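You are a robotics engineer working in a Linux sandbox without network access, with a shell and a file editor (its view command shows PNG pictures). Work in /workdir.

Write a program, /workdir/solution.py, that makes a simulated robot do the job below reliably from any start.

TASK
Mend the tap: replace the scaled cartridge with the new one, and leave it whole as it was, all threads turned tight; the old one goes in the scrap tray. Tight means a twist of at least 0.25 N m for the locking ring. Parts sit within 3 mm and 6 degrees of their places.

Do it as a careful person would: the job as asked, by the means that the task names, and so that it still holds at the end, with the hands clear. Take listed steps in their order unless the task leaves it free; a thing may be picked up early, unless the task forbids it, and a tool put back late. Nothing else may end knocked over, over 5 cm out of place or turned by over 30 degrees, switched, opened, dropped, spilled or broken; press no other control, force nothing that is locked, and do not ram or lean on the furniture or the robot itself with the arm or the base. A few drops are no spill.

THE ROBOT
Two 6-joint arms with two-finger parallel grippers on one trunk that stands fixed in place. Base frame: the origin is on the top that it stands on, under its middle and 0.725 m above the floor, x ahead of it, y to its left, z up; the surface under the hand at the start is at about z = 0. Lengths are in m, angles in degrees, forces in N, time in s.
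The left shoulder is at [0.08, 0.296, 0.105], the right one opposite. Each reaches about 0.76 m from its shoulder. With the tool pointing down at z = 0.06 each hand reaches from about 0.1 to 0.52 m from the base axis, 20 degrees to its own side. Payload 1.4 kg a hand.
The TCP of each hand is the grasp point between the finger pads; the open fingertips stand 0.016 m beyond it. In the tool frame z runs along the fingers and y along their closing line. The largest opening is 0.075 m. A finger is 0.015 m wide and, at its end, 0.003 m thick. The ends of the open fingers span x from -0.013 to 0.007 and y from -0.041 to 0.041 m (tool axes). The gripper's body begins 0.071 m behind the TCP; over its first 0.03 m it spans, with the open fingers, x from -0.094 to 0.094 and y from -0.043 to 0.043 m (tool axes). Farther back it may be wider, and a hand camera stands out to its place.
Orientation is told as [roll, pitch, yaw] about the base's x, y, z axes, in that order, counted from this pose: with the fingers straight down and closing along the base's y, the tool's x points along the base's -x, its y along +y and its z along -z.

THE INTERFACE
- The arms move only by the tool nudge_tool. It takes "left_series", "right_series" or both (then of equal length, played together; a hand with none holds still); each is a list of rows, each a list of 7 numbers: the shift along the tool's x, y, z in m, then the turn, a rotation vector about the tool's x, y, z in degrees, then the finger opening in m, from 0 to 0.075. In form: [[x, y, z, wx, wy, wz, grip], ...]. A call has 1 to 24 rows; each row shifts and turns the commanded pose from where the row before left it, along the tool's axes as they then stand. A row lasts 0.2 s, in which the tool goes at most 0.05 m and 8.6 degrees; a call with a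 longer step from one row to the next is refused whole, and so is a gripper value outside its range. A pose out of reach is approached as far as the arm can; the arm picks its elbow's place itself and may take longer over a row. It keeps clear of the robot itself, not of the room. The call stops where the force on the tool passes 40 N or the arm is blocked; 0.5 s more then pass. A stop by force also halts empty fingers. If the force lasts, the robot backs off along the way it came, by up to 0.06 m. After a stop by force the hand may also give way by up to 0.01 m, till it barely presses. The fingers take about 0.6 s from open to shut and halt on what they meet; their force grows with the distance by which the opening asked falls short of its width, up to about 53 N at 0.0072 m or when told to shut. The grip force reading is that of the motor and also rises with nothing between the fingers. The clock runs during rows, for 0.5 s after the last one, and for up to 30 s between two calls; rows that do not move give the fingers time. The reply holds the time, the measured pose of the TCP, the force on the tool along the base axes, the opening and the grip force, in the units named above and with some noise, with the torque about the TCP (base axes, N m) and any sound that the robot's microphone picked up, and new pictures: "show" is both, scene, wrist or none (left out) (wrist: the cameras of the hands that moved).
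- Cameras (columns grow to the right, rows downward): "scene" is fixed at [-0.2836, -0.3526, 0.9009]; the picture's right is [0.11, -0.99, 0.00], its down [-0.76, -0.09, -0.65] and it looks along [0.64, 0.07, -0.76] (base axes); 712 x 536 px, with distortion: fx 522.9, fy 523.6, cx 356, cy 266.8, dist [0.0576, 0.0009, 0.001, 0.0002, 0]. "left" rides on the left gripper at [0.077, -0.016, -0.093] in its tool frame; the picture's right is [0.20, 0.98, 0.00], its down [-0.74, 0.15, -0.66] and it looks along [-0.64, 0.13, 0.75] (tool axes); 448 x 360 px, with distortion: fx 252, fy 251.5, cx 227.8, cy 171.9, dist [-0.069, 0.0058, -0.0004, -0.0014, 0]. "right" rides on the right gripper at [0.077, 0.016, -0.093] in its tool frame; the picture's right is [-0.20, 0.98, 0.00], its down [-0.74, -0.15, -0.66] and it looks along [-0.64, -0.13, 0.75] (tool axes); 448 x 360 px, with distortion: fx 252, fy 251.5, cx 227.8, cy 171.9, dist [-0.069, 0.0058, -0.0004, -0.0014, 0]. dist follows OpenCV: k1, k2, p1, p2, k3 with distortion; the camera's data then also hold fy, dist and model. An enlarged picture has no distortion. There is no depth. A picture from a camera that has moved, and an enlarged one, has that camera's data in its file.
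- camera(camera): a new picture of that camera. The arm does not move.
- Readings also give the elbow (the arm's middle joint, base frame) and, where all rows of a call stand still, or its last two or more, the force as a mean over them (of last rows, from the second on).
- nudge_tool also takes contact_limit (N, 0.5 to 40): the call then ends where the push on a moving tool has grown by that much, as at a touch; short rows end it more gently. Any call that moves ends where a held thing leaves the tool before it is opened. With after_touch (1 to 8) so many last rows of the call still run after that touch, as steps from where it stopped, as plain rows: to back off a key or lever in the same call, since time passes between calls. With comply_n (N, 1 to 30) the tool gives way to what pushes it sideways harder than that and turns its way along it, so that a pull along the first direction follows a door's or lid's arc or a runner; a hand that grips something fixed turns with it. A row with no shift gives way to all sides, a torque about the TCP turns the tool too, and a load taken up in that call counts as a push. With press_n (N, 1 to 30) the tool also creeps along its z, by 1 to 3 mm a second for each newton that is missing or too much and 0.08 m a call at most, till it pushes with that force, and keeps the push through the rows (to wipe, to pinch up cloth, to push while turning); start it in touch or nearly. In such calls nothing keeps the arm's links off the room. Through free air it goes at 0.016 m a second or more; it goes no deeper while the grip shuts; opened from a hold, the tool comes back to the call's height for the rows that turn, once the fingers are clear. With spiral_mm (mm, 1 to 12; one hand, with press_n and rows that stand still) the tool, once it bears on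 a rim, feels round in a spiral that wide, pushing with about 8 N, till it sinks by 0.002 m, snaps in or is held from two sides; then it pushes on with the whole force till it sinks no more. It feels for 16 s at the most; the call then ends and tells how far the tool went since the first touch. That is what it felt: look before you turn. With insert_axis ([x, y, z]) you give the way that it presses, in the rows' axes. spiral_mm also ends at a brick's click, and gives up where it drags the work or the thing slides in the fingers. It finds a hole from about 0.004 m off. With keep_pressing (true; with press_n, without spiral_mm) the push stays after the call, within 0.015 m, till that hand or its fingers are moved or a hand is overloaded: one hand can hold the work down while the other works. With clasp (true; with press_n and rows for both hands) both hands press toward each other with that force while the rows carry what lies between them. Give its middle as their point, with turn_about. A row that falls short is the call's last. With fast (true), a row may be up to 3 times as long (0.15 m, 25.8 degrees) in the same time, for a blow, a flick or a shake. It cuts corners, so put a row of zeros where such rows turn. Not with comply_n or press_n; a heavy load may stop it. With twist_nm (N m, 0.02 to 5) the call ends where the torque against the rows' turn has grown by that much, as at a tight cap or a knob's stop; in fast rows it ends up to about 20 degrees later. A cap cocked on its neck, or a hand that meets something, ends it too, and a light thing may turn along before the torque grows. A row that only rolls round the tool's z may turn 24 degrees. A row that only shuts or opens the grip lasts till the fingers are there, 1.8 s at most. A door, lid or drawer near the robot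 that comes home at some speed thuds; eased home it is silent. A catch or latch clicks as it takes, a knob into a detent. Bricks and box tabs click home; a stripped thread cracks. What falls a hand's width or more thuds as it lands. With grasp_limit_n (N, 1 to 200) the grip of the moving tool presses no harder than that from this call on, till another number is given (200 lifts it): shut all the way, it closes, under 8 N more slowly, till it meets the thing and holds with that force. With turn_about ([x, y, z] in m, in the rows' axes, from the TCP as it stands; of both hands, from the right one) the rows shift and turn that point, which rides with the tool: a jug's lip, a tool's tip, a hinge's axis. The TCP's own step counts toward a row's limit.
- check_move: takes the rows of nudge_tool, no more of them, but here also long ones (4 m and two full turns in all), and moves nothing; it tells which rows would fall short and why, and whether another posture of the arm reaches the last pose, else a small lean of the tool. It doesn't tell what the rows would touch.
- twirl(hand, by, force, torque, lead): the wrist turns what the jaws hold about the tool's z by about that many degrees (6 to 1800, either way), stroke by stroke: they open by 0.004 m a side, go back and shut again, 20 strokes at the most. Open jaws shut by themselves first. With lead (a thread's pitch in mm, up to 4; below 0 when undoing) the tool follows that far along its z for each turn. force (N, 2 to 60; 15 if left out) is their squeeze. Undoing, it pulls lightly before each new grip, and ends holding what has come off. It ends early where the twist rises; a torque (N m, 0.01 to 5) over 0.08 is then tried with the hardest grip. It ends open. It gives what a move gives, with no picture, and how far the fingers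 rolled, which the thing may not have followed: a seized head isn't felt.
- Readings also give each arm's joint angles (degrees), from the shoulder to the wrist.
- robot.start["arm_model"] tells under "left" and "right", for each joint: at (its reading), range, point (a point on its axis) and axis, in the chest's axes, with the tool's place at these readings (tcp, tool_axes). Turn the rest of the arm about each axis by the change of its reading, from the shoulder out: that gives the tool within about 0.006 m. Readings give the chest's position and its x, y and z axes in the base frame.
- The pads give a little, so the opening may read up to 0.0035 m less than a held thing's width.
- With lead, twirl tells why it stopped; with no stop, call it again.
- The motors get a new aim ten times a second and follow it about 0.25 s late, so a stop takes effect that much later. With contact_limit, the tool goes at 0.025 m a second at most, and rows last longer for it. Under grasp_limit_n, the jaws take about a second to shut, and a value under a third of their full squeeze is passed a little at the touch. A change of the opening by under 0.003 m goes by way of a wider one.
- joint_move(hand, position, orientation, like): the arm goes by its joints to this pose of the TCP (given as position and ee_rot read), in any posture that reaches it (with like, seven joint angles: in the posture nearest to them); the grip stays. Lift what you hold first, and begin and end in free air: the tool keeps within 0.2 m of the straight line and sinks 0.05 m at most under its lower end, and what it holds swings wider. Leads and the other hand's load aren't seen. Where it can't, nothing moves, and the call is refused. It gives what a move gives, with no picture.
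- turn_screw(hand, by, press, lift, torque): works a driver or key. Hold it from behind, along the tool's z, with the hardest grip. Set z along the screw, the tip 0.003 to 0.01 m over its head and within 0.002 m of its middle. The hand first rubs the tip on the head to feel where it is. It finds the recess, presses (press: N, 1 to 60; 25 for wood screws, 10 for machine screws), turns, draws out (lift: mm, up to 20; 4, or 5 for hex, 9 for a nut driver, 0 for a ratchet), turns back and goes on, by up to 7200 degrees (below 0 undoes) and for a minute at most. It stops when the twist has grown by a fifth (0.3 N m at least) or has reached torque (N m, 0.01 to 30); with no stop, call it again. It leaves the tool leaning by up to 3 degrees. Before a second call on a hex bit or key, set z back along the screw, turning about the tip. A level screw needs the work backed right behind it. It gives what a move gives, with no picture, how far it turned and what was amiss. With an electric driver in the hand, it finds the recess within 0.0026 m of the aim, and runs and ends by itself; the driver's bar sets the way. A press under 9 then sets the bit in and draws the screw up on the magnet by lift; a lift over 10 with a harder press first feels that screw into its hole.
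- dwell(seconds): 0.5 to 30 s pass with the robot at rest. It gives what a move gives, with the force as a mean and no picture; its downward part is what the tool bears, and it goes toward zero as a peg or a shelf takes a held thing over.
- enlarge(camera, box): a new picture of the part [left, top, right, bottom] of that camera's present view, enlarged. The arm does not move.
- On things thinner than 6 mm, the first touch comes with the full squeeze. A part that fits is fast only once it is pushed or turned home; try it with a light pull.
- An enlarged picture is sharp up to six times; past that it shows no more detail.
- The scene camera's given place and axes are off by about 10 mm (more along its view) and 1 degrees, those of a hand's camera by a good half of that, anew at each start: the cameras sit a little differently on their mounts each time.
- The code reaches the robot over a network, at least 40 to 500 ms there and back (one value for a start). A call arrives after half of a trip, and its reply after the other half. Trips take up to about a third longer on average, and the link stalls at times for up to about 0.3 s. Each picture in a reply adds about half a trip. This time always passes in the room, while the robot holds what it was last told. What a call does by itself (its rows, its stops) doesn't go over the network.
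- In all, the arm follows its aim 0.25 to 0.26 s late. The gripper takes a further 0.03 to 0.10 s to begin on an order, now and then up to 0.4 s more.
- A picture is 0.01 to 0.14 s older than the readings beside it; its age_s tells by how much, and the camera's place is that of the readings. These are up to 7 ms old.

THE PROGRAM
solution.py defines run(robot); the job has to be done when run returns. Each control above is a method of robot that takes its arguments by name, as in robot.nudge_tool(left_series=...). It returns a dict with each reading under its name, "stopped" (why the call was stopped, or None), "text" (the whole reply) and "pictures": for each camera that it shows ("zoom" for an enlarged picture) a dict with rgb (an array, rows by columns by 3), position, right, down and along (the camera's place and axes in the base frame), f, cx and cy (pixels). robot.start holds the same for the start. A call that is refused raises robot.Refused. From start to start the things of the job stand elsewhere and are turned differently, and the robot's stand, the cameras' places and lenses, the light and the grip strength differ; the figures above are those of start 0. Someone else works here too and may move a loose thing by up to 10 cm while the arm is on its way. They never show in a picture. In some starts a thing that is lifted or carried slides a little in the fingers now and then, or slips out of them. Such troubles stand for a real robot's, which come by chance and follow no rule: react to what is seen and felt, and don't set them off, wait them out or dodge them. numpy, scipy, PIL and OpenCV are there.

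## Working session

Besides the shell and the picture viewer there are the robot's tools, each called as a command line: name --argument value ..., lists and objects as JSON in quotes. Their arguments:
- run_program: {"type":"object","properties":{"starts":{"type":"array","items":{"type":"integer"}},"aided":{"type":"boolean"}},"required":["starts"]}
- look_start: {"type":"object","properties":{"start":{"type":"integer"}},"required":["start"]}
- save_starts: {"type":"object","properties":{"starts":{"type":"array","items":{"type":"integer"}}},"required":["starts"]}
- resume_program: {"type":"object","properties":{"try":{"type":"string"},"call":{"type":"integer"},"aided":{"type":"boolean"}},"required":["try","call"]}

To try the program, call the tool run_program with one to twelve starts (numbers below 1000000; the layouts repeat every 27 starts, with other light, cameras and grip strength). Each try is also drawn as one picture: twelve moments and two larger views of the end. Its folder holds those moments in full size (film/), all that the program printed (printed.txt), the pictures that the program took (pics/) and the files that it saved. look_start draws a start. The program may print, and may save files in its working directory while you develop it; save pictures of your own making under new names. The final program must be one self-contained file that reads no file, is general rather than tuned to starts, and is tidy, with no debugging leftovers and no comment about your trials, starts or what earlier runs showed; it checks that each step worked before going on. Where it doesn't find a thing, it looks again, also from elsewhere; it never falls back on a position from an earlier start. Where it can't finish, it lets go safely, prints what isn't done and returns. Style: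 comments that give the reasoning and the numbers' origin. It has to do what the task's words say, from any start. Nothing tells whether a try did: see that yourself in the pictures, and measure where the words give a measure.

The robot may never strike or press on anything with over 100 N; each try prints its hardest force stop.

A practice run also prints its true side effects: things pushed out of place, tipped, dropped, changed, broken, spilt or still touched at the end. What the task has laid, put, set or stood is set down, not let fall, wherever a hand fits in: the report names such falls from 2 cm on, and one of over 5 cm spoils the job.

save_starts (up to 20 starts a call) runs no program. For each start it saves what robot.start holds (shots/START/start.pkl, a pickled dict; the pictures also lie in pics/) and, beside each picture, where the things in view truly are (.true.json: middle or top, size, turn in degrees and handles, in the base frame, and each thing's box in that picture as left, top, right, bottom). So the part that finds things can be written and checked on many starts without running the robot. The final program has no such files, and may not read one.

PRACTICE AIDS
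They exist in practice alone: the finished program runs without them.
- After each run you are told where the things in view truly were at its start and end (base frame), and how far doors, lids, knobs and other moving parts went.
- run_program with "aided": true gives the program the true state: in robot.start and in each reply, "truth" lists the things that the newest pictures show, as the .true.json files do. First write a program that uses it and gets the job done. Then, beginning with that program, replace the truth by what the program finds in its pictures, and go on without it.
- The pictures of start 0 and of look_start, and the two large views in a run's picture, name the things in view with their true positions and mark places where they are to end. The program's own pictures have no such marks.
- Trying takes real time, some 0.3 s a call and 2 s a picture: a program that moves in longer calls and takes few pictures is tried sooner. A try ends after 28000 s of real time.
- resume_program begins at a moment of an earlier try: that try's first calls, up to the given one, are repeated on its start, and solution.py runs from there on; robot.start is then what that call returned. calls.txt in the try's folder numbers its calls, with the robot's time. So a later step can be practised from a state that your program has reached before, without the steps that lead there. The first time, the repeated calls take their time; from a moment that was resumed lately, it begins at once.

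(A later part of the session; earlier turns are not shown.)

```bash
cd /workdir; wc -l dev/s*.py dev/hook.py; cat dev/build.sh; cat dev/s3_arm.py
```

```text
  237 dev/s1_base.py
  503 dev/s2_fit.py
  295 dev/s3_arm.py
  690 dev/s4_job.py
  117 dev/hook.py
 1842 total
#!/bin/bash
cd /workdir; cat dev/s1_base.py dev/s2_fit.py dev/s3_arm.py dev/s4_job.py > solution.py
[ "$1" = final ] || cat dev/hook.py >> solution.py
python3 -m py_compile solution.py && rm -rf __pycache__ && wc -l solution.py


# ---------------------------------------------------------------------------- the robot

WIDE_OPEN = 0.075
HIGH = 0.165  # the TCP's height on the way: a held part passes 25 mm over whatever stands on the table


class Camera:
    """One of the robot's cameras."""

    def __init__(self, robot, name):
        self.robot, self.name = robot, name
        self.wide = View(robot.start["pictures"][name])

    def shoot(self, box=None):
        """A new picture; with a box, an enlarged one of that part of the view."""
        if box is None:
            return View(self.robot.camera(camera=self.name)["pictures"][self.name])
        reply = self.robot.enlarge(camera=self.name, box=[int(round(edge)) for edge in box])
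        return View(reply["pictures"]["zoom"], self.wide.wood)

    def look(self):
        self.wide = self.shoot()
        return self.wide

    def level(self, point):
        """How a thing that stands upright at a point is turned, by this camera's readings."""
        return np.eye(4)

    def levelled(self):
        """The last wide picture, with the camera's pose righted as far as its error is known."""
        return self.wide

    def zoom(self, points):
        """An enlarged picture that holds these points, as far as the camera sees them."""
        size = self.wide.size
        pixels = np.clip(self.wide.pixels(points), 0, size)
        low, high = pixels.min(0), pixels.max(0)
        half = size / 2 * np.clip(((high - low) / size).max(), 1 / 6, 1)  # sharp up to six times
        middle = np.clip((low + high) / 2, half, size - half)
        return self.shoot([*(middle - half), *(middle + half)])


class Arm(Camera):
    """An arm with its hand and the camera on it."""

    def __init__(self, robot, name):
        super().__init__(robot, name)
        self.reply = robot.start
        self.opening = WIDE_OPEN  # as ordered
        self.held = None          # the part between the fingers,
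        self.hold = None          # its pose in the tool's frame,
        self.grasped = None       # and the opening at which they met it
        self.snaps = 0            # how many snaps were heard while this arm moved
        self.inward = 1 if name == "right" else -1  # the sense of a swing toward the other arm
        self.read_pose()
        self.sag = np.zeros(3)    # the tilt of what is upright, by the readings at a bearing of 0
        self.mount = self.given_mount = inverse(self.pose) @ self.wide.pose  # the camera's pose on the tool
        self.calibrated = False
        model, joints = robot.start["arm_model"][name], [0, 1, 3, 4, 5, 6]  # the third one is a dummy
        chest = np.array(robot.start["chest position"])
        self.rest, self.limits = np.array(model["at"])[joints], np.array(model["range"])[joints]
        self.pivots, self.axes = np.array(model["point"])[joints] + chest, unit(np.array(model["axis"])[joints])
        self.rest_pose = frame(Rotation.from_matrix(np.array(model["tool_axes"]).T).as_matrix(), model["tcp"] + chest)
        self.base = self.pivots[0] * [1, 1, 0]

    # ---- seeing

    def read_pose(self):
        axes = Rotation.from_euler("xyz", self.reply[self.name + "_ee_rot"], degrees=True).as_matrix()
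        self.pose = frame(axes @ HANGING, self.reply[self.name + "_position"])

    @property
    def width(self):
        return self.reply[self.name + "_opening"]

    @property
    def idle(self):
        """Whether the arm has not moved yet."""
        return self.reply is self.robot.start

    def shoot(self, box=None):
        for _ in range(3):
            view = super().shoot(box)
            if length(angles(inverse(view.pose) @ self.pose @ self.given_mount)) < 0.7:
                break
            self.play([self.row()] * 3)  # it has moved since the last reading: a stretched arm sways for a while
        view.pose = self.pose @ self.mount
        if self.calibrated:
            for finger in finger_points(self.width):
                view.hide(apply(self.pose, finger))
        return view

    def zoom(self, points):
        self.wide.pose = self.pose @ self.mount
        return super().zoom(points)

    def note_level(self, upright):
        """Learn the arm's sag from the measured pose of an upright thing. It swings round with the arm."""
        self.sag = apply(turn(z=-heading(place(upright) - self.base)), np.degrees(np.cross(UP, upright[:3, 2])))

    def level(self, point):
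        return turn(*apply(turn(z=heading(point - self.base)), self.sag))

    def levelled(self):
        view = copy(self.wide)
        view.pose = about(place(self.pose), inverse(self.level(place(self.pose)))) @ view.pose
        return view

    def mask_held(self, view):
        if self.held:
            for block in self.held.blocks:
                view.hide(apply(self.pose @ self.hold, block))
        return view

    def calibrate(self):
        """Find where the camera truly sits, some 6 mm off its given place, from the open fingers."""
        if self.calibrated:
            return
        view = self.shoot([100, 90, 348, 290])  # where the fingers show
        view.pose = self.given_mount

        def outline(eye):
            return fingers_outline(eye, self.width)

        guesses = [shift(*view.pose[:3, 2] * depth) for depth in np.arange(-4, 5) * 0.007]
        tool, share, _ = seek(view, outline, guesses, (0.016, 0.016, 0), [0.004, 0.004, 0.006, 0.6, 0.6, 0.6], view.pose)
        if share > 0.75:
            self.mount, self.calibrated = inverse(tool) @ self.given_mount, True

    # ---- reach

    def reaches(self, pose):
        """Whether the joints can take this pose with 2 degrees to spare, by damped Newton steps."""
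        joints = self.rest.astype(float)
        joints[[0, 5]] = self.polar(pose)[[0, 5]] * [self.inward, -self.inward]  # the arms are mirror images
        for _ in range(30):
            chain, pivots, axes = np.eye(4), [], []
            for pivot, axis, angle in zip(self.pivots, self.axes, joints - self.rest):
                pivots.append(apply(chain, pivot))
                axes.append(chain[:3, :3] @ axis)
                chain = chain @ about(pivot, turn(*axis * angle))
            tool = chain @ self.rest_pose
            error = np.r_[place(pose) - place(tool), 0.2 * np.radians(angles(pose @ inverse(tool)))]
            if length(error) < 1e-4:
                return bool(np.all((joints > self.limits[:, 0] + 2) & (joints < self.limits[:, 1] - 2)))
            slopes = np.hstack([np.cross(axes, place(tool) - pivots), 0.2 * np.array(axes)])
            step = np.degrees(np.linalg.solve(slopes @ slopes.T + 1e-5 * np.eye(6), slopes @ error))
            joints += step * min(1, 20 / np.abs(step).max())
        return False

    def polar(self, pose):
        """Bearing, radius and height from the arm's base; then outward lean, side lean and roll."""
        offset = place(pose) - self.base
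        bearing = heading(offset)
        axes = (turn(z=-bearing) @ pose)[:3, :3] @ HANGING
        pitch, lean, roll = Rotation.from_matrix(axes).as_euler("YXZ", degrees=True)
        return np.array([bearing, length(offset[:2]), offset[2], -pitch, lean, roll])

    def from_polar(self, bearing, radius, z, outward, lean=0.0, roll=0.0):
        return (shift(*self.base) @ turn(z=bearing) @ shift(radius, 0, z)
                @ turn(y=-outward) @ turn(x=lean) @ turn(z=roll) @ frame(HANGING))

    def leaned(self, pose, point=None):
        """The pose, leaned outward about a point as little as brings it in reach: pointing
        straight down, the hand gets no higher than 0.16 and no farther than 0.45."""
        point = place(pose) if point is None else point
        axis = np.cross(unit((place(pose) - self.base) * [1, 1, 0]), UP)
        for angle in [0, 1, 2, 3, *range(5, 60, 3)]:
            tried = about(point, turn(*axis * angle)) @ pose
            if self.reaches(tried):
                return tried
        return pose

    def above(self, pose):
        """The pose at the height of travel over another."""
        bearing, radius, z, outward, _, roll = self.polar(pose)
        return self.leaned(self.from_polar(bearing, radius, max(z, HIGH), max(outward, 10), 0, roll))

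    def route(self, start, goal):
        """Poses that lead up, in, round, out and down."""
        first, last = self.polar(self.above(start)), self.polar(self.above(goal))
        inner = min(first, last, key=lambda end: end[1])[1:5]
        if abs(last[0] - first[0]) > 15 or abs(last[5] - first[5]) > 40:
            inner = [np.clip(inner[0], 0.18, 0.25), HIGH, 12, 0]  # farther out, a swing could brush the leaflet
        stations = [self.polar(start), first, *(np.r_[end[0], inner, end[5]] for end in (first, last)),
                    last, self.polar(goal)]
        poses = []
        for a, b in zip(stations, stations[1:]):
            pace = (np.abs(b - a) / [8, 0.04, 0.04, 8, 8, 8]).max()
            pace = max(pace, abs(b[0] + b[5] - a[0] - a[5]) / 8)
            poses += [self.from_polar(*step) for step in np.linspace(a, b, int(pace + 0.9) + 1)[1:]]
        return poses

    def free(self, poses):
        """Whether the robot would let the hand follow these poses without meeting its own body."""
        kept = [pose for k, pose in enumerate(poses) if k % 3 == 0 or k >= len(poses) - 10][-24:]
        try:
            return "short" not in self.robot.check_move(**{self.name + "_series": self.rows(kept, 9, 999)})["text"]
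        except self.robot.Refused:
            return False

    # ---- moving

    def rows(self, poses, step, spin):
        """Rows that lead from the present pose through these, in steps of at most this size."""
        rows, now = [], self.pose
        for pose in poses:
            origin, change = now, inverse(now) @ pose
            count = max(1, int(np.ceil(max(length(place(change)) / step, length(angles(change)) / spin))))
            for share in np.arange(1, count + 1) / count:
                then = origin @ shift(*place(change) * share) @ turn(*angles(change) * share)
                rows.append(self.row(*place(inverse(now) @ then), *angles(inverse(now) @ then)))
                now = then
        return rows

    def row(self, x=0, y=0, z=0, wx=0, wy=0, wz=0):
        return [float(value) for value in (x, y, z, wx, wy, wz, self.opening)]

    def play(self, rows, **options):
        """Run rows. Returns whether a limit given among the options stopped them."""
        for first in range(0, len(rows), 24):
            self.reply = self.robot.nudge_tool(**{self.name + "_series": rows[first:first + 24]}, **options)
            self.read_pose()
            self.snaps += "snap" in self.reply["text"]
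            # The pads give 3.5 mm at most.
            if self.held and (abs(self.width - self.grasped) > 0.004 or "left the tool" in self.reply["text"]):
                raise Trouble(f"the {self.held.name} slipped")
            if self.reply["stopped"]:
                if "contact_limit" in options or "twist_nm" in options:
                    return True
                raise Trouble(f"the {self.name} hand was stopped: {self.reply['stopped']}")
        return False

    def move(self, poses, step=0.045, **options):
        return self.play(self.rows(poses, step, 8.5), **options)

    def settle(self, goal, tolerance=0.001, tries=3, step=0.02):
        """Go to a pose; whether that took a move. Friction leaves the hand short, so order the rest anew."""
        for done in range(tries):
            miss = inverse(self.pose) @ goal
            if length(place(miss)) < tolerance and length(angles(miss)) < 800 * tolerance:
                return done > 0
            self.move([goal], step)
        return True

    def rise(self, step, point, pace=0.008):
        """Go up by a step: straight at first, then leaning about a point as far as the reach requires."""
        goal = self.leaned(shift(*step) @ self.pose, point + step)
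        self.move([shift(*step * 0.6) @ self.pose, goal], pace)
        self.settle(goal, 0.005, 1)

    def travel(self, goal):
        self.move(self.route(self.pose, goal) or [goal])
        if length(place(self.pose) - place(goal)) > 0.025:
            self.move([goal])
        if length(place(self.pose) - place(goal)) > 0.025:
            raise Trouble(f"the {self.name} hand cannot get to where it is needed")

    def press(self, direction, depth, force):
        """Go along a direction until the hand stalls against something; whether it did."""
        line, stalled = self.pose, False
        while not stalled and (place(self.pose) - place(line)) @ direction < depth:
            before = place(self.pose) @ direction
            ahead = before - place(line) @ direction + (force + 10) * MM  # the arm gives about 1 mm a newton
            self.move([shift(*direction * ahead) @ line], 0.004, contact_limit=force)
            # A stop alone proves nothing, for the joints' friction shows in the force too.
            stalled = place(self.pose) @ direction - before < 0.0012
        return stalled

    def open(self, opening):
        self.held, self.opening = None, min(opening, WIDE_OPEN)
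        self.play([self.row()])

    def close(self, part, pose, force=30):
        """Shut the fingers on a part that stands at this pose."""
        hold = inverse(self.pose) @ pose
        self.opening = 0.0
        self.play([self.row()], grasp_limit_n=force)
        if abs(self.width - part.width(hold) + 0.001) > 0.004:
            self.open(part.width(hold) + 0.016)
            raise Trouble(f"the fingers did not close on the {part.name}")
        # The pads centre the part between them and turn it square to them.
        axis = hold[:3, 2]
        hold = turn(*np.degrees(np.cross(axis, unit(axis * ([0, 1, 0] if endwise(hold) else [1, 0, 1]))))) @ hold
        self.held, self.hold, self.grasped = part, shift(y=-apply(hold, part.middle)[1]) @ hold, self.width

    def still_holds(self, least):
        """After a slip, let the fingers close on what is left; whether that is at least this wide."""
        part, self.held = self.held, None
        self.play([self.row()] * 5)
        if self.width > least:
            self.held, self.grasped = part, self.width
        return self.held is not None
```

```bash
cd /workdir; sed -n 1,420p dev/s4_job.py
```

```text
# ---------------------------------------------------------------------------- the job

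MOST_LEAN = 40  # leaning farther, the gripper's body would come within 10 mm of the table


def clearance(points, things):
    """How far points keep from upright cylinders (x, y, radius, top), beside or over them."""
    points = points[..., None, :]
    return np.maximum(apart(points, things) - things[:, 2], points[..., 2] - things[:, 3]).min(-1)


class Job:
    def __init__(self, robot):
        self.mishaps = (Trouble, robot.Refused)
        self.scene = Camera(robot, "scene")
        self.arms = [Arm(robot, "right"), Arm(robot, "left")]  # the working arm comes first
        self.tap = None  # the tap's pose, as the working arm last saw it
        self.stack = {part: shift(z=part.seat) for part in (OLD, RING, DOME, HANDLE)}  # poses on the tap, from below
        self.loose = {}  # the poses of the parts on the table
        self.failed = []  # the tool's poses in which a part could not be taken or put on
        self.doubted = {part: [] for part in (OLD, NEW, RING, DOME, HANDLE)}  # where a close look was in vain
        self.tray = None
        self.bare = np.zeros(TABLE.shape[:2], bool)  # where the table has been seen to be bare
        self.undone = [(self.strip, part) for part in (HANDLE, DOME, RING)] + [(self.scrap, OLD)]
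        self.undone += [(self.refit, part) for part in (NEW, RING, DOME, HANDLE)]

    @property
    def arm(self):
        return self.arms[0]

    def pose_of(self, part):
        return self.tap @ self.stack[part] if part in self.stack else self.loose[part]

    def place_of(self, part):
        """The point of the table under a part's middle."""
        return apply(self.pose_of(part), part.middle) * [1, 1, 0]

    def at_tap(self, pose):
        return apart(place(pose), place(self.tap)) < 0.035

    def nearest_arm(self, point):
        return min(self.arms, key=lambda arm: apart(arm.base, point))

    # ---- finding things

    def look(self, camera):
        """A wide picture, which also adds to the map of the bare table."""
        view = camera.look()
        if camera is not self.scene:
            camera.mask_held(view)
        self.bare |= camera.levelled().from_above(view.colour("wood"), TABLE) > 0.5
        return view

    def look_round(self, arms):
        """Yields cameras with new pictures: the fixed one, then each hand's from several bearings.

        At last the hand is rolled, for its camera to see back between the arm's base and the mast.
        """
        self.look(self.scene)
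        yield self.scene
        for arm in arms:
            self.make_way(arm, arm.base)
            bearings = (0, 35, -40, 70) if arm is self.arm else (0, -40, 35)
            for bearing, roll in [*product(bearings, [0]), (25, 100), (-25, -100)]:
                self.lookout(arm, bearing * arm.inward, roll * arm.inward)
                for camera in (arm, self.scene):  # the arm that moved may have been in the scene camera's way
                    self.look(camera)
                    yield camera

    def lookout(self, arm, bearing, roll=0):
        """Draw the hand in; from there its camera sees far across the table."""
        pose = arm.from_polar(bearing, 0.18, HIGH, 14, 0, roll)
        if length(place(pose) - place(arm.pose)) > 0.025 or length(angles(inverse(pose) @ arm.pose)) > 30:
            arm.travel(pose)
        if not arm.held:
            arm.calibrate()

    def make_way(self, arm, point):
        """Draw the other hand in if it is near this point or swung across; else it is safest where it is."""
        other = self.arms[arm is self.arm]
        if apart(place(other.pose), point) < 0.25 or other.polar(other.pose)[0] * other.inward > 20:
            self.lookout(other, 0)

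    def hover(self, arm, point, roll=0):
        """Look at a place from the height of travel; 6 cm short of it, it shows ahead of the fingertips."""
        self.make_way(arm, point)
        bearing, radius = arm.polar(shift(*point))[:2]
        for roll in (roll, -60 * arm.inward, 60 * arm.inward):
            pose = arm.above(arm.from_polar(bearing, np.clip(radius - 0.06, 0.12, 0.5), HIGH, 10, 0, roll))
            if arm.free(arm.route(arm.pose, pose)):
                arm.travel(pose)
                break
        else:
            self.lookout(arm, np.clip(bearing, -75, 75))
        if not arm.held:
            arm.calibrate()
        self.look(arm)

    def see_tap(self, camera):
        for spot in blue_spots(camera.wide)[:3]:
            guess = guess_tap(camera.wide, spot)
            view = camera.zoom(np.vstack([around(guess, 0.085, 0), around(guess, 0.06, 0.115)]))
            pose = measure_tap(view, guess, self.stack)
            if pose is not None:
                return pose
        return None

    def find_tap(self):
        """Find the tap, and measure it from close by until two looks agree on which way it faces."""
        for camera in self.look_round(list(self.arms)):
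            seen = [self.see_tap(camera)]
            if seen[0] is None:
                continue
            self.arms.sort(key=lambda arm: apart(arm.base, place(seen[0])))
            for roll in (0, 50, -50):
                self.hover(self.arm, place(seen[0]), roll)
                self.tap = self.see_tap(self.arm)
                if self.tap is not None and self.arm.calibrated:
                    if any(length(angles(inverse(pose) @ self.tap)) < 30 for pose in seen):
                        return self.arm.note_level(self.tap)
                    seen.append(self.tap)
        raise Trouble("the tap was not found")

    def see_tray(self, camera):
        """Note the tray's place if most of it shows, and return whether it does. A corner gets a closer look."""
        middle, share = measure_tray(camera.levelled())
        for _ in range(2):
            if 0.1 < share < 0.7:
                arm = self.nearest_arm(middle)
                self.hover(arm, middle)
                middle, share = measure_tray(arm.levelled())
        if share > 0.6:
            self.tray = middle
        return share > 0.6

    def find_tray(self):
        if not any(self.see_tray(camera) for camera in self.look_round(self.arms)):
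            raise Trouble("the scrap tray was not found")

    def mistaken(self, view, part, pose, share):
        """Whether a middling fit lies on the tap or on another part, or a poor one where two close looks failed."""
        pixel = view.pixels(apply(pose, part.points.mean(0))).tolist()
        hulls = [view.hull(around(shift(x, y), radius, top)) for x, y, radius, top in self.obstacles(part)[1:]]
        return (apart(place(pose), place(self.tap)) < 0.04
                or share < 0.6 and any(cv2.pointPolygonTest(hull, pixel, False) > 0 for hull in hulls)
                or share < SURE and sum(apart(spot, place(pose)) < 0.05 for spot in self.doubted[part]) > 1)

    def see_loose(self, camera, part, least=SURE):
        """Look for a part in a camera's last wide picture, first where it was last. Returns its fit's share, or 0."""
        spots, best = blue_spots(camera.wide) if part is NEW else odd_spots(camera.wide), 0.0
        if part in self.loose:
            last = self.place_of(part)
            spots = sorted(spots + [last], key=lambda spot: apart(spot, last))
        spots = [spot for spot in spots
                 if apart(spot, place(self.tap)) > 0.045 and camera.wide.shows(camera.wide.pixels(spot + UP * 0.02))]
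        for spot in spots[:7]:
            view = camera.zoom(around(shift(*spot), 0.1 if part is HANDLE else 0.07, 0.04))
            pose, share = measure_loose(view, part, spot, camera.level(spot))
            if share > max(best, least) and not self.mistaken(view, part, pose, share):
                self.loose[part], best = pose, share
            if best > SURE:
                break
        return best

    def search(self, part, least=SURE):
        """Search the whole table for a part."""
        if not any(self.see_loose(camera, part, least) for camera in self.look_round(self.arms)):
            raise Trouble(f"the {part.name} was not found")

    def locate(self, arm, part):
        """Find a loose part and its neighbours from close by. It may have been moved, or have rolled away."""
        for roll in (0, 0, 70, -70) * 2:  # chrome shows better from one side than from another
            aim = self.place_of(part)
            self.hover(arm, aim, roll)
            share = self.see_loose(arm, part, LIKELY)
            if share > SURE and apart(aim, self.place_of(part)) < 0.06:
                break
            self.doubted[part].append(aim)
            if not share:
                self.search(part, LIKELY)
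        else:
            raise Trouble(f"the {arm.name} hand cannot see the {part.name}")
        for other in self.loose:
            if other is not part and apart(self.place_of(other), aim) < 0.1:
                self.see_loose(arm, other)
        if part in (RING, DOME) and edge_on(arm.wide, self.loose[part]):  # which end is open shows only from aside
            asides = aim + np.outer([0.13, -0.13], self.loose[part][:3, 2] * [1, 1, 0])
            self.hover(arm, min(asides, key=lambda aside: apart(aside, arm.base + [0.25, 0, 0])))
            self.see_loose(arm, part)

    def track_tap(self, doubtful=None):
        """Measure the tap anew, since the readings' error changes with the arm's posture."""
        arm = self.arm
        stack = self.stack if doubtful is None else {**self.stack, doubtful: shift(z=doubtful.seat)}
        blocks = [around(self.tap, 0.08, 0), around(self.tap, 0.035, 0.12)]
        if HANDLE in stack:
            blocks.append(apply(self.tap @ stack[HANDLE], HANDLE.points))
        view = arm.mask_held(arm.zoom(np.vstack(blocks)))
        pose, share, count = seek(view, tap_outline(stack, doubtful), [self.tap], (0.014, 0.014, 0.01),
                                  [0.004] * 3 + [1] * 3, self.tap)
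        if share < 0.45 or count < 25:
            raise Trouble("the tap is not to be seen where it was")
        self.tap = pose
        arm.note_level(pose)
        return view

    def track_loose(self, arm, part):
        pose = self.loose[part]
        view = arm.zoom(apply(pose, part.middle + (part.points - part.middle) * 1.6))
        guesses = [pose @ turn(z=yaw) for yaw in ((0, -5, 5) if part is HANDLE else (0,))]
        pose, share, _ = seek(view, part.outline, guesses, [0.012] * 3, [0.003] * 3 + [1.2, 1.2, 3])
        if share < 0.4:
            raise Trouble(f"the {part.name} is not where it was")
        self.loose[part] = pose
        if arm is not self.arm and tilt(pose) < 15:  # the working arm has the tap as a better gauge
            arm.note_level(pose)

    def track_held(self, arm):
        """Measure how the part sits in the fingers; whether it shows. It may have slid or swung about the pads."""
        part, play = arm.held, [0.002, 0.0005, 0.002, 0.7, 3, 3]
        view = arm.zoom(apply(arm.pose @ arm.hold, part.middle + (part.points - part.middle) * 1.6))
        found = fit(view, part.outline, arm.pose @ arm.hold, play, 0.002, arm.pose)
        guesses = [arm.pose @ turn(y=angle) @ arm.hold @ turn(z=yaw)
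                   for angle in (0, -10, 10, -20, 20) for yaw in ((0, -6, 6) if part is HANDLE else (0,))]
        moved = seek(view, part.outline, guesses, (0.008, 0, 0.026), play, arm.pose)
        pose, share, _ = moved if merit(moved) > 1.15 * merit(found) else found
        if share > 0.4:
            arm.hold = inverse(arm.pose) @ pose
        return share > 0.4

    def see_on_tap(self, part):
        """The pose on the tap of its top part, or None if it is not there."""
        view = self.track_tap(doubtful=part)
        yaws = range(-12, 13, 4) if part is HANDLE else (0,)
        guesses = [self.tap @ shift(z=part.seat + 0.012) @ turn(z=yaw) for yaw in yaws]
        pose, share, count = seek(view, part.seated_outline, guesses, (0, 0, 0.016),
                                  [0.0006, 0.0006, 0.003, 0.7, 0.7, 4], self.tap)
        least = 0.45  # without the part, the tap's own edges match a third of its outline,
        if share < least:  # and over half if it may be askew, as it can be after a fall
            guesses = [self.tap @ shift(z=part.entry) @ turn(*axis * angle) @ turned for axis in compass(6)
                       for angle in (8, 22) for turned in part.turns([0])[::2]]
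            pose, share, count = seek(view, part.seated_outline, guesses, (0.009, 0.009, 0.018),
                                      [0.003] * 3 + [6] * 3, self.tap, 0.003)
            least = 0.6
        return inverse(self.tap) @ pose if share > least and count > 20 and has_colour(view, part, pose) else None

    # ---- planning

    def obstacles(self, but):
        """Upright cylinders (x, y, radius, top) round the tap and all parts but one."""
        # The plate with its lugs, the body, the thread and the spout.
        posts = [(0, 68, 7), (0, 29, 52), (0, 22, 60)] + [(y, 17, 55) for y in (-40, -55, -70, -85)]
        blocks = [around(upright(self.tap) @ shift(y=y), radius, top) for y, radius, top in np.array(posts) * MM]
        for part in {*self.stack, *self.loose} - {but}:
            pose = self.righted(self.arm, part, self.pose_of(part))
            blocks += [apply(pose, block) for block in part.blocks]
        return np.array([[*block.mean(0)[:2], apart(block, block.mean(0)).max(), block[:, 2].max()] for block in blocks])

    def righted(self, arm, part, pose):
        """A part's pose against the true table: the arm's readings lean everything by up to 6 degrees."""
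        if self.at_tap(pose):
            return upright(self.tap) @ inverse(self.tap) @ pose
        spot = apply(pose, part.middle) * [1, 1, 0]
        return part.resting(inverse(arm.level(spot)) @ frame(pose[:3, :3]), spot)

    def open_hand(self, arm, part, pose, hold):
        """Points on the open hand when it is round a part at this pose, against the true table."""
        return apply(self.righted(arm, part, pose) @ inverse(hold), hand_points(part.width(hold) + 0.014))

    def choose(self, arm, part, pose, holds, suits=lambda hold: True):
        """Of these holds, the best that suits and with which the arm can come down on a part at this pose."""
        things, true, ranked = self.obstacles(part), self.righted(arm, part, pose), []
        view = arm.levelled()
        cluttered = 1 - view.colour("wood")
        for hold in holds:
            tool, hand = true @ inverse(hold), self.open_hand(arm, part, pose, hold)
            gap, roll = clearance(hand, things).min(), abs(arm.polar(tool)[5])
            if roll < 112 and gap > 0.002 and hand[:, 2].min() > 0.003:
                cost = abs(swing(hold)) / 8 + (180 - tilt(tool)) / 40 + roll / 100 - min(gap, 0.012) / 0.008
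                if self.at_tap(pose):  # the plate is the landmark, and the spout hides some of its 168 points
                    eye = apply(inverse(upright(self.tap)) @ tool, place(arm.mount)) / MM
                    cost -= sum(edge.seen.sum() for edge in plate_outline(eye)) / 168
                else:  # what is not bare table may be tall, as the leaflet is
                    cost += 6 * view.from_above(cluttered, apply(tool, BODY)[None] * [1, 1, 0]).mean()
                changes = [inverse(failed) @ tool for failed in self.failed]
                cost += 2 * sum(length(place(change)) < 0.03 and length(angles(change)) < 25 for change in changes)
                ranked.append((cost, hold))
        ranked.sort(key=lambda entry: entry[0])
        for margin in (0.007, 0.002):  # what the closer look may still change
            usable = (hold for _, hold in ranked if arm.reaches(pose @ inverse(hold)) and suits(hold))
            for hold in islice(usable, 20):
                tool = pose @ inverse(hold)
                if arm.free(arm.route(arm.pose, tool) + [shift(*step * margin) @ tool for step in compass(4) - UP / 2]):
                    return hold
        return None

    def holds(self, arm, part):
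        """Ways to hold a part as it stands or lies, with the fingers closing level."""
        pose = self.righted(arm, part, self.pose_of(part))
        along = part.grip if tilt(pose) < 45 else min(part.grip, 0.024) if tilt(pose) < 135 else part.height - 0.021
        lowest = 0.021  # of the TCP, for the fingertips to clear the table at any lean
        yaws, leans = range(0, 360, 15), [turn(y=lean) for lean in range(-180, 180, 10)]
        if part is HANDLE and tilt(pose) < 45:  # beside the lever
            yaws = (60, 75, 90, 105, 120, 255, 270, 285)
        elif part is HANDLE and tilt(pose) > 135:  # along the lever and over it, to tip the handle about it
            yaws, lowest = (0, 180), 0.027
        elif part is HANDLE:  # by the hub's foot and top
            along, lowest, leans = part.height / 2, 0.03, [turn(x=90), turn(x=-90)]
        point = apply(pose, UP * along)
        point[2] = max(point[2], lowest)
        for yaw, lean in product(yaws, leans):
            axes = (pose @ turn(z=yaw) @ lean)[:3, :3] @ HANGING
            if axes[2, 2] < -np.cos(np.radians(MOST_LEAN + 5)) and abs(axes[2, 1]) < 0.2:
                yield inverse(frame(axes, point)) @ pose

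    def stances(self, arm, part, hold, spot, slack):
        """Poses of the tool in which a part, held so, rests at a spot within slack degrees.

        It stands upright if the hand can lean far enough. Else it is turned a quarter of the
        way there, and laid across the arm's line, so that the next grip can lean either way.
        """
        rest = next(rest for rest in (0, 90, -90, 180, -180) if abs(rest - swing(hold)) < MOST_LEAN + 15)
        least = np.clip(rest - swing(hold), -MOST_LEAN, MOST_LEAN)
        leans = [turn(y=-lean) for lean in np.arange(least, min(least + slack, MOST_LEAN + 4) + 0.1, 4)]
        rolls = (90, -90, 0) if rest else (0, -45, 45, -90, 90)
        if endwise(hold):  # the hub is left 35 degrees short of upright; it settles onto its foot from up to 54
            leans, rolls = [turn(x=np.copysign(55, hold[1, 2]))], (90, -90, 45, -45, 0)
        things = self.obstacles(part)
        for lean, roll in product(leans, rolls):
            tool = arm.level(spot) @ turn(z=heading(spot - arm.base) + roll) @ lean @ frame(HANGING)
            pose = part.resting(frame((tool @ hold)[:3, :3]), spot)
            tool = pose @ inverse(hold)
            roomy = clearance(self.open_hand(arm, part, pose, hold), things).min() > 0.002
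            if roomy and arm.reaches(tool) and arm.reaches(shift(z=0.012) @ tool):
                yield tool

    def free_spot(self, arms, part, spoilt):
        """The best bare place within easy reach of these arms: roomy, far from the table's edge, near the tap."""
        room = ndimage.distance_transform_edt(self.bare) * TABLE_CELL
        gap = clearance(TABLE, self.obstacles(part))
        gap = np.minimum(gap, apart(TABLE, (0, 0)) - 0.09)  # the mast, and the hand's own breadth
        gap = np.minimum(gap, apart(TABLE, self.tray) - 0.085)
        worth = np.minimum(gap, 0.1) + 0.7 * np.minimum(room, 0.09) - 0.15 * apart(TABLE, place(self.tap))
        worth -= 0.4 * np.maximum(0.3 - apart(TABLE, (0, 0)), 0)  # nearer to the mast, the hand cannot lean freely
        for arm in arms:
            radius = apart(TABLE, arm.base)
            worth -= 0.4 * np.abs(radius - 0.27) + (radius > 0.41) + (TABLE[..., 0] < arm.base[0] + 0.07)
        for spot in spoilt:
            worth -= apart(TABLE, spot) < 0.04
        for cell in peaks(np.where((gap > 0.055) & (room > 0.01), worth, -1), 5, -0.5, 1):
            return TABLE[cell]
        raise Trouble(f"found no room for the {part.name}")

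    # ---- handling

    def upward(self, part):
        """The way along which a part is reached for and lifted."""
        return self.tap[:3, 2] if part in self.stack else UP

    def pick_up(self, arm, part, hold):
        """Come down round a part, measuring it anew on the way, grip it and lift it clear."""
        def measure():
            return self.track_tap() if part in self.stack else self.track_loose(arm, part)

        def over(height):
            pose = shift(*self.upward(part) * height) @ self.pose_of(part)
            return arm.leaned(pose @ inverse(hold), apply(pose, part.middle))

        arm.open(part.width(hold) + 0.015)
        # First the fingertips, 16 mm beyond the TCP, stop 8 mm over the part.
        clear = apply(self.pose_of(part), part.points)[:, 2].max() - over(0)[2, 3] + 0.024
        arm.travel(over(clear))
        measure()
        self.failed.append(over(0))
        for height, tolerance in ((clear, 0.005), (0.014, 0.003), (0, 0.001), (0, 0.001)):
            goal = over(height)
            if arm.settle(goal, tolerance, 2):
                if arm.pose[2, 3] - goal[2, 3] > tolerance + 0.003:  # friction holds it up by less
                    raise Trouble(f"something keeps the hand from the {part.name}")
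                measure()
        arm.close(part, self.pose_of(part), 50 if part is RING else 30)
        self.failed.pop()
        if part in self.stack:
            if part is RING and self.stack[RING][2, 3] < RING.seat + 0.008:
                self.unscrew()
            del self.stack[part]
            self.lift_off(self.clear_height())
        else:
            del self.loose[part]
            arm.rise(UP * 0.025, place(arm.pose))
        self.track_held(arm)

    def foot_height(self):
        """The height on the tap of the foot of the part in the working hand."""
        return (inverse(self.tap) @ self.arm.pose @ self.arm.hold)[2, 3]

    def clear_height(self):
        """The height from which a part's foot can move off the tap sideways."""
        return (NEW.seat + NEW.height if self.stack else NEW.entry) + 0.008

    def lift_off(self, height):
        self.arm.rise(self.tap[:3, 2] * max(height - self.foot_height(), 0), place(self.arm.pose @ self.arm.hold))

    def let_go(self, arm):
        """Open the fingers and draw them away until their tips, 16 mm beyond the TCP, are 10 mm clear of the part."""
        part, hold = arm.held, arm.hold
        away = -arm.pose[:3, 2] if endwise(hold) else self.upward(part)  # endwise, one finger is under the part
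        distance = ((apply(arm.pose @ hold, part.points) - place(arm.pose)) @ away).max() + 0.026
        arm.open(part.width(hold) + 0.014)
        arm.rise(away * distance, place(arm.pose @ hold), 0.015)

    def set_down(self, arm, spot, ground):
        """Set the held part down at a spot, if the arm gets there and the ground there has this colour."""
        def over(height):
            self.track_held(arm)
            pose = part.resting(frame((tool @ arm.hold)[:3, :3]), spot + UP * height)
            return arm.leaned(pose @ inverse(arm.hold), place(pose))
```

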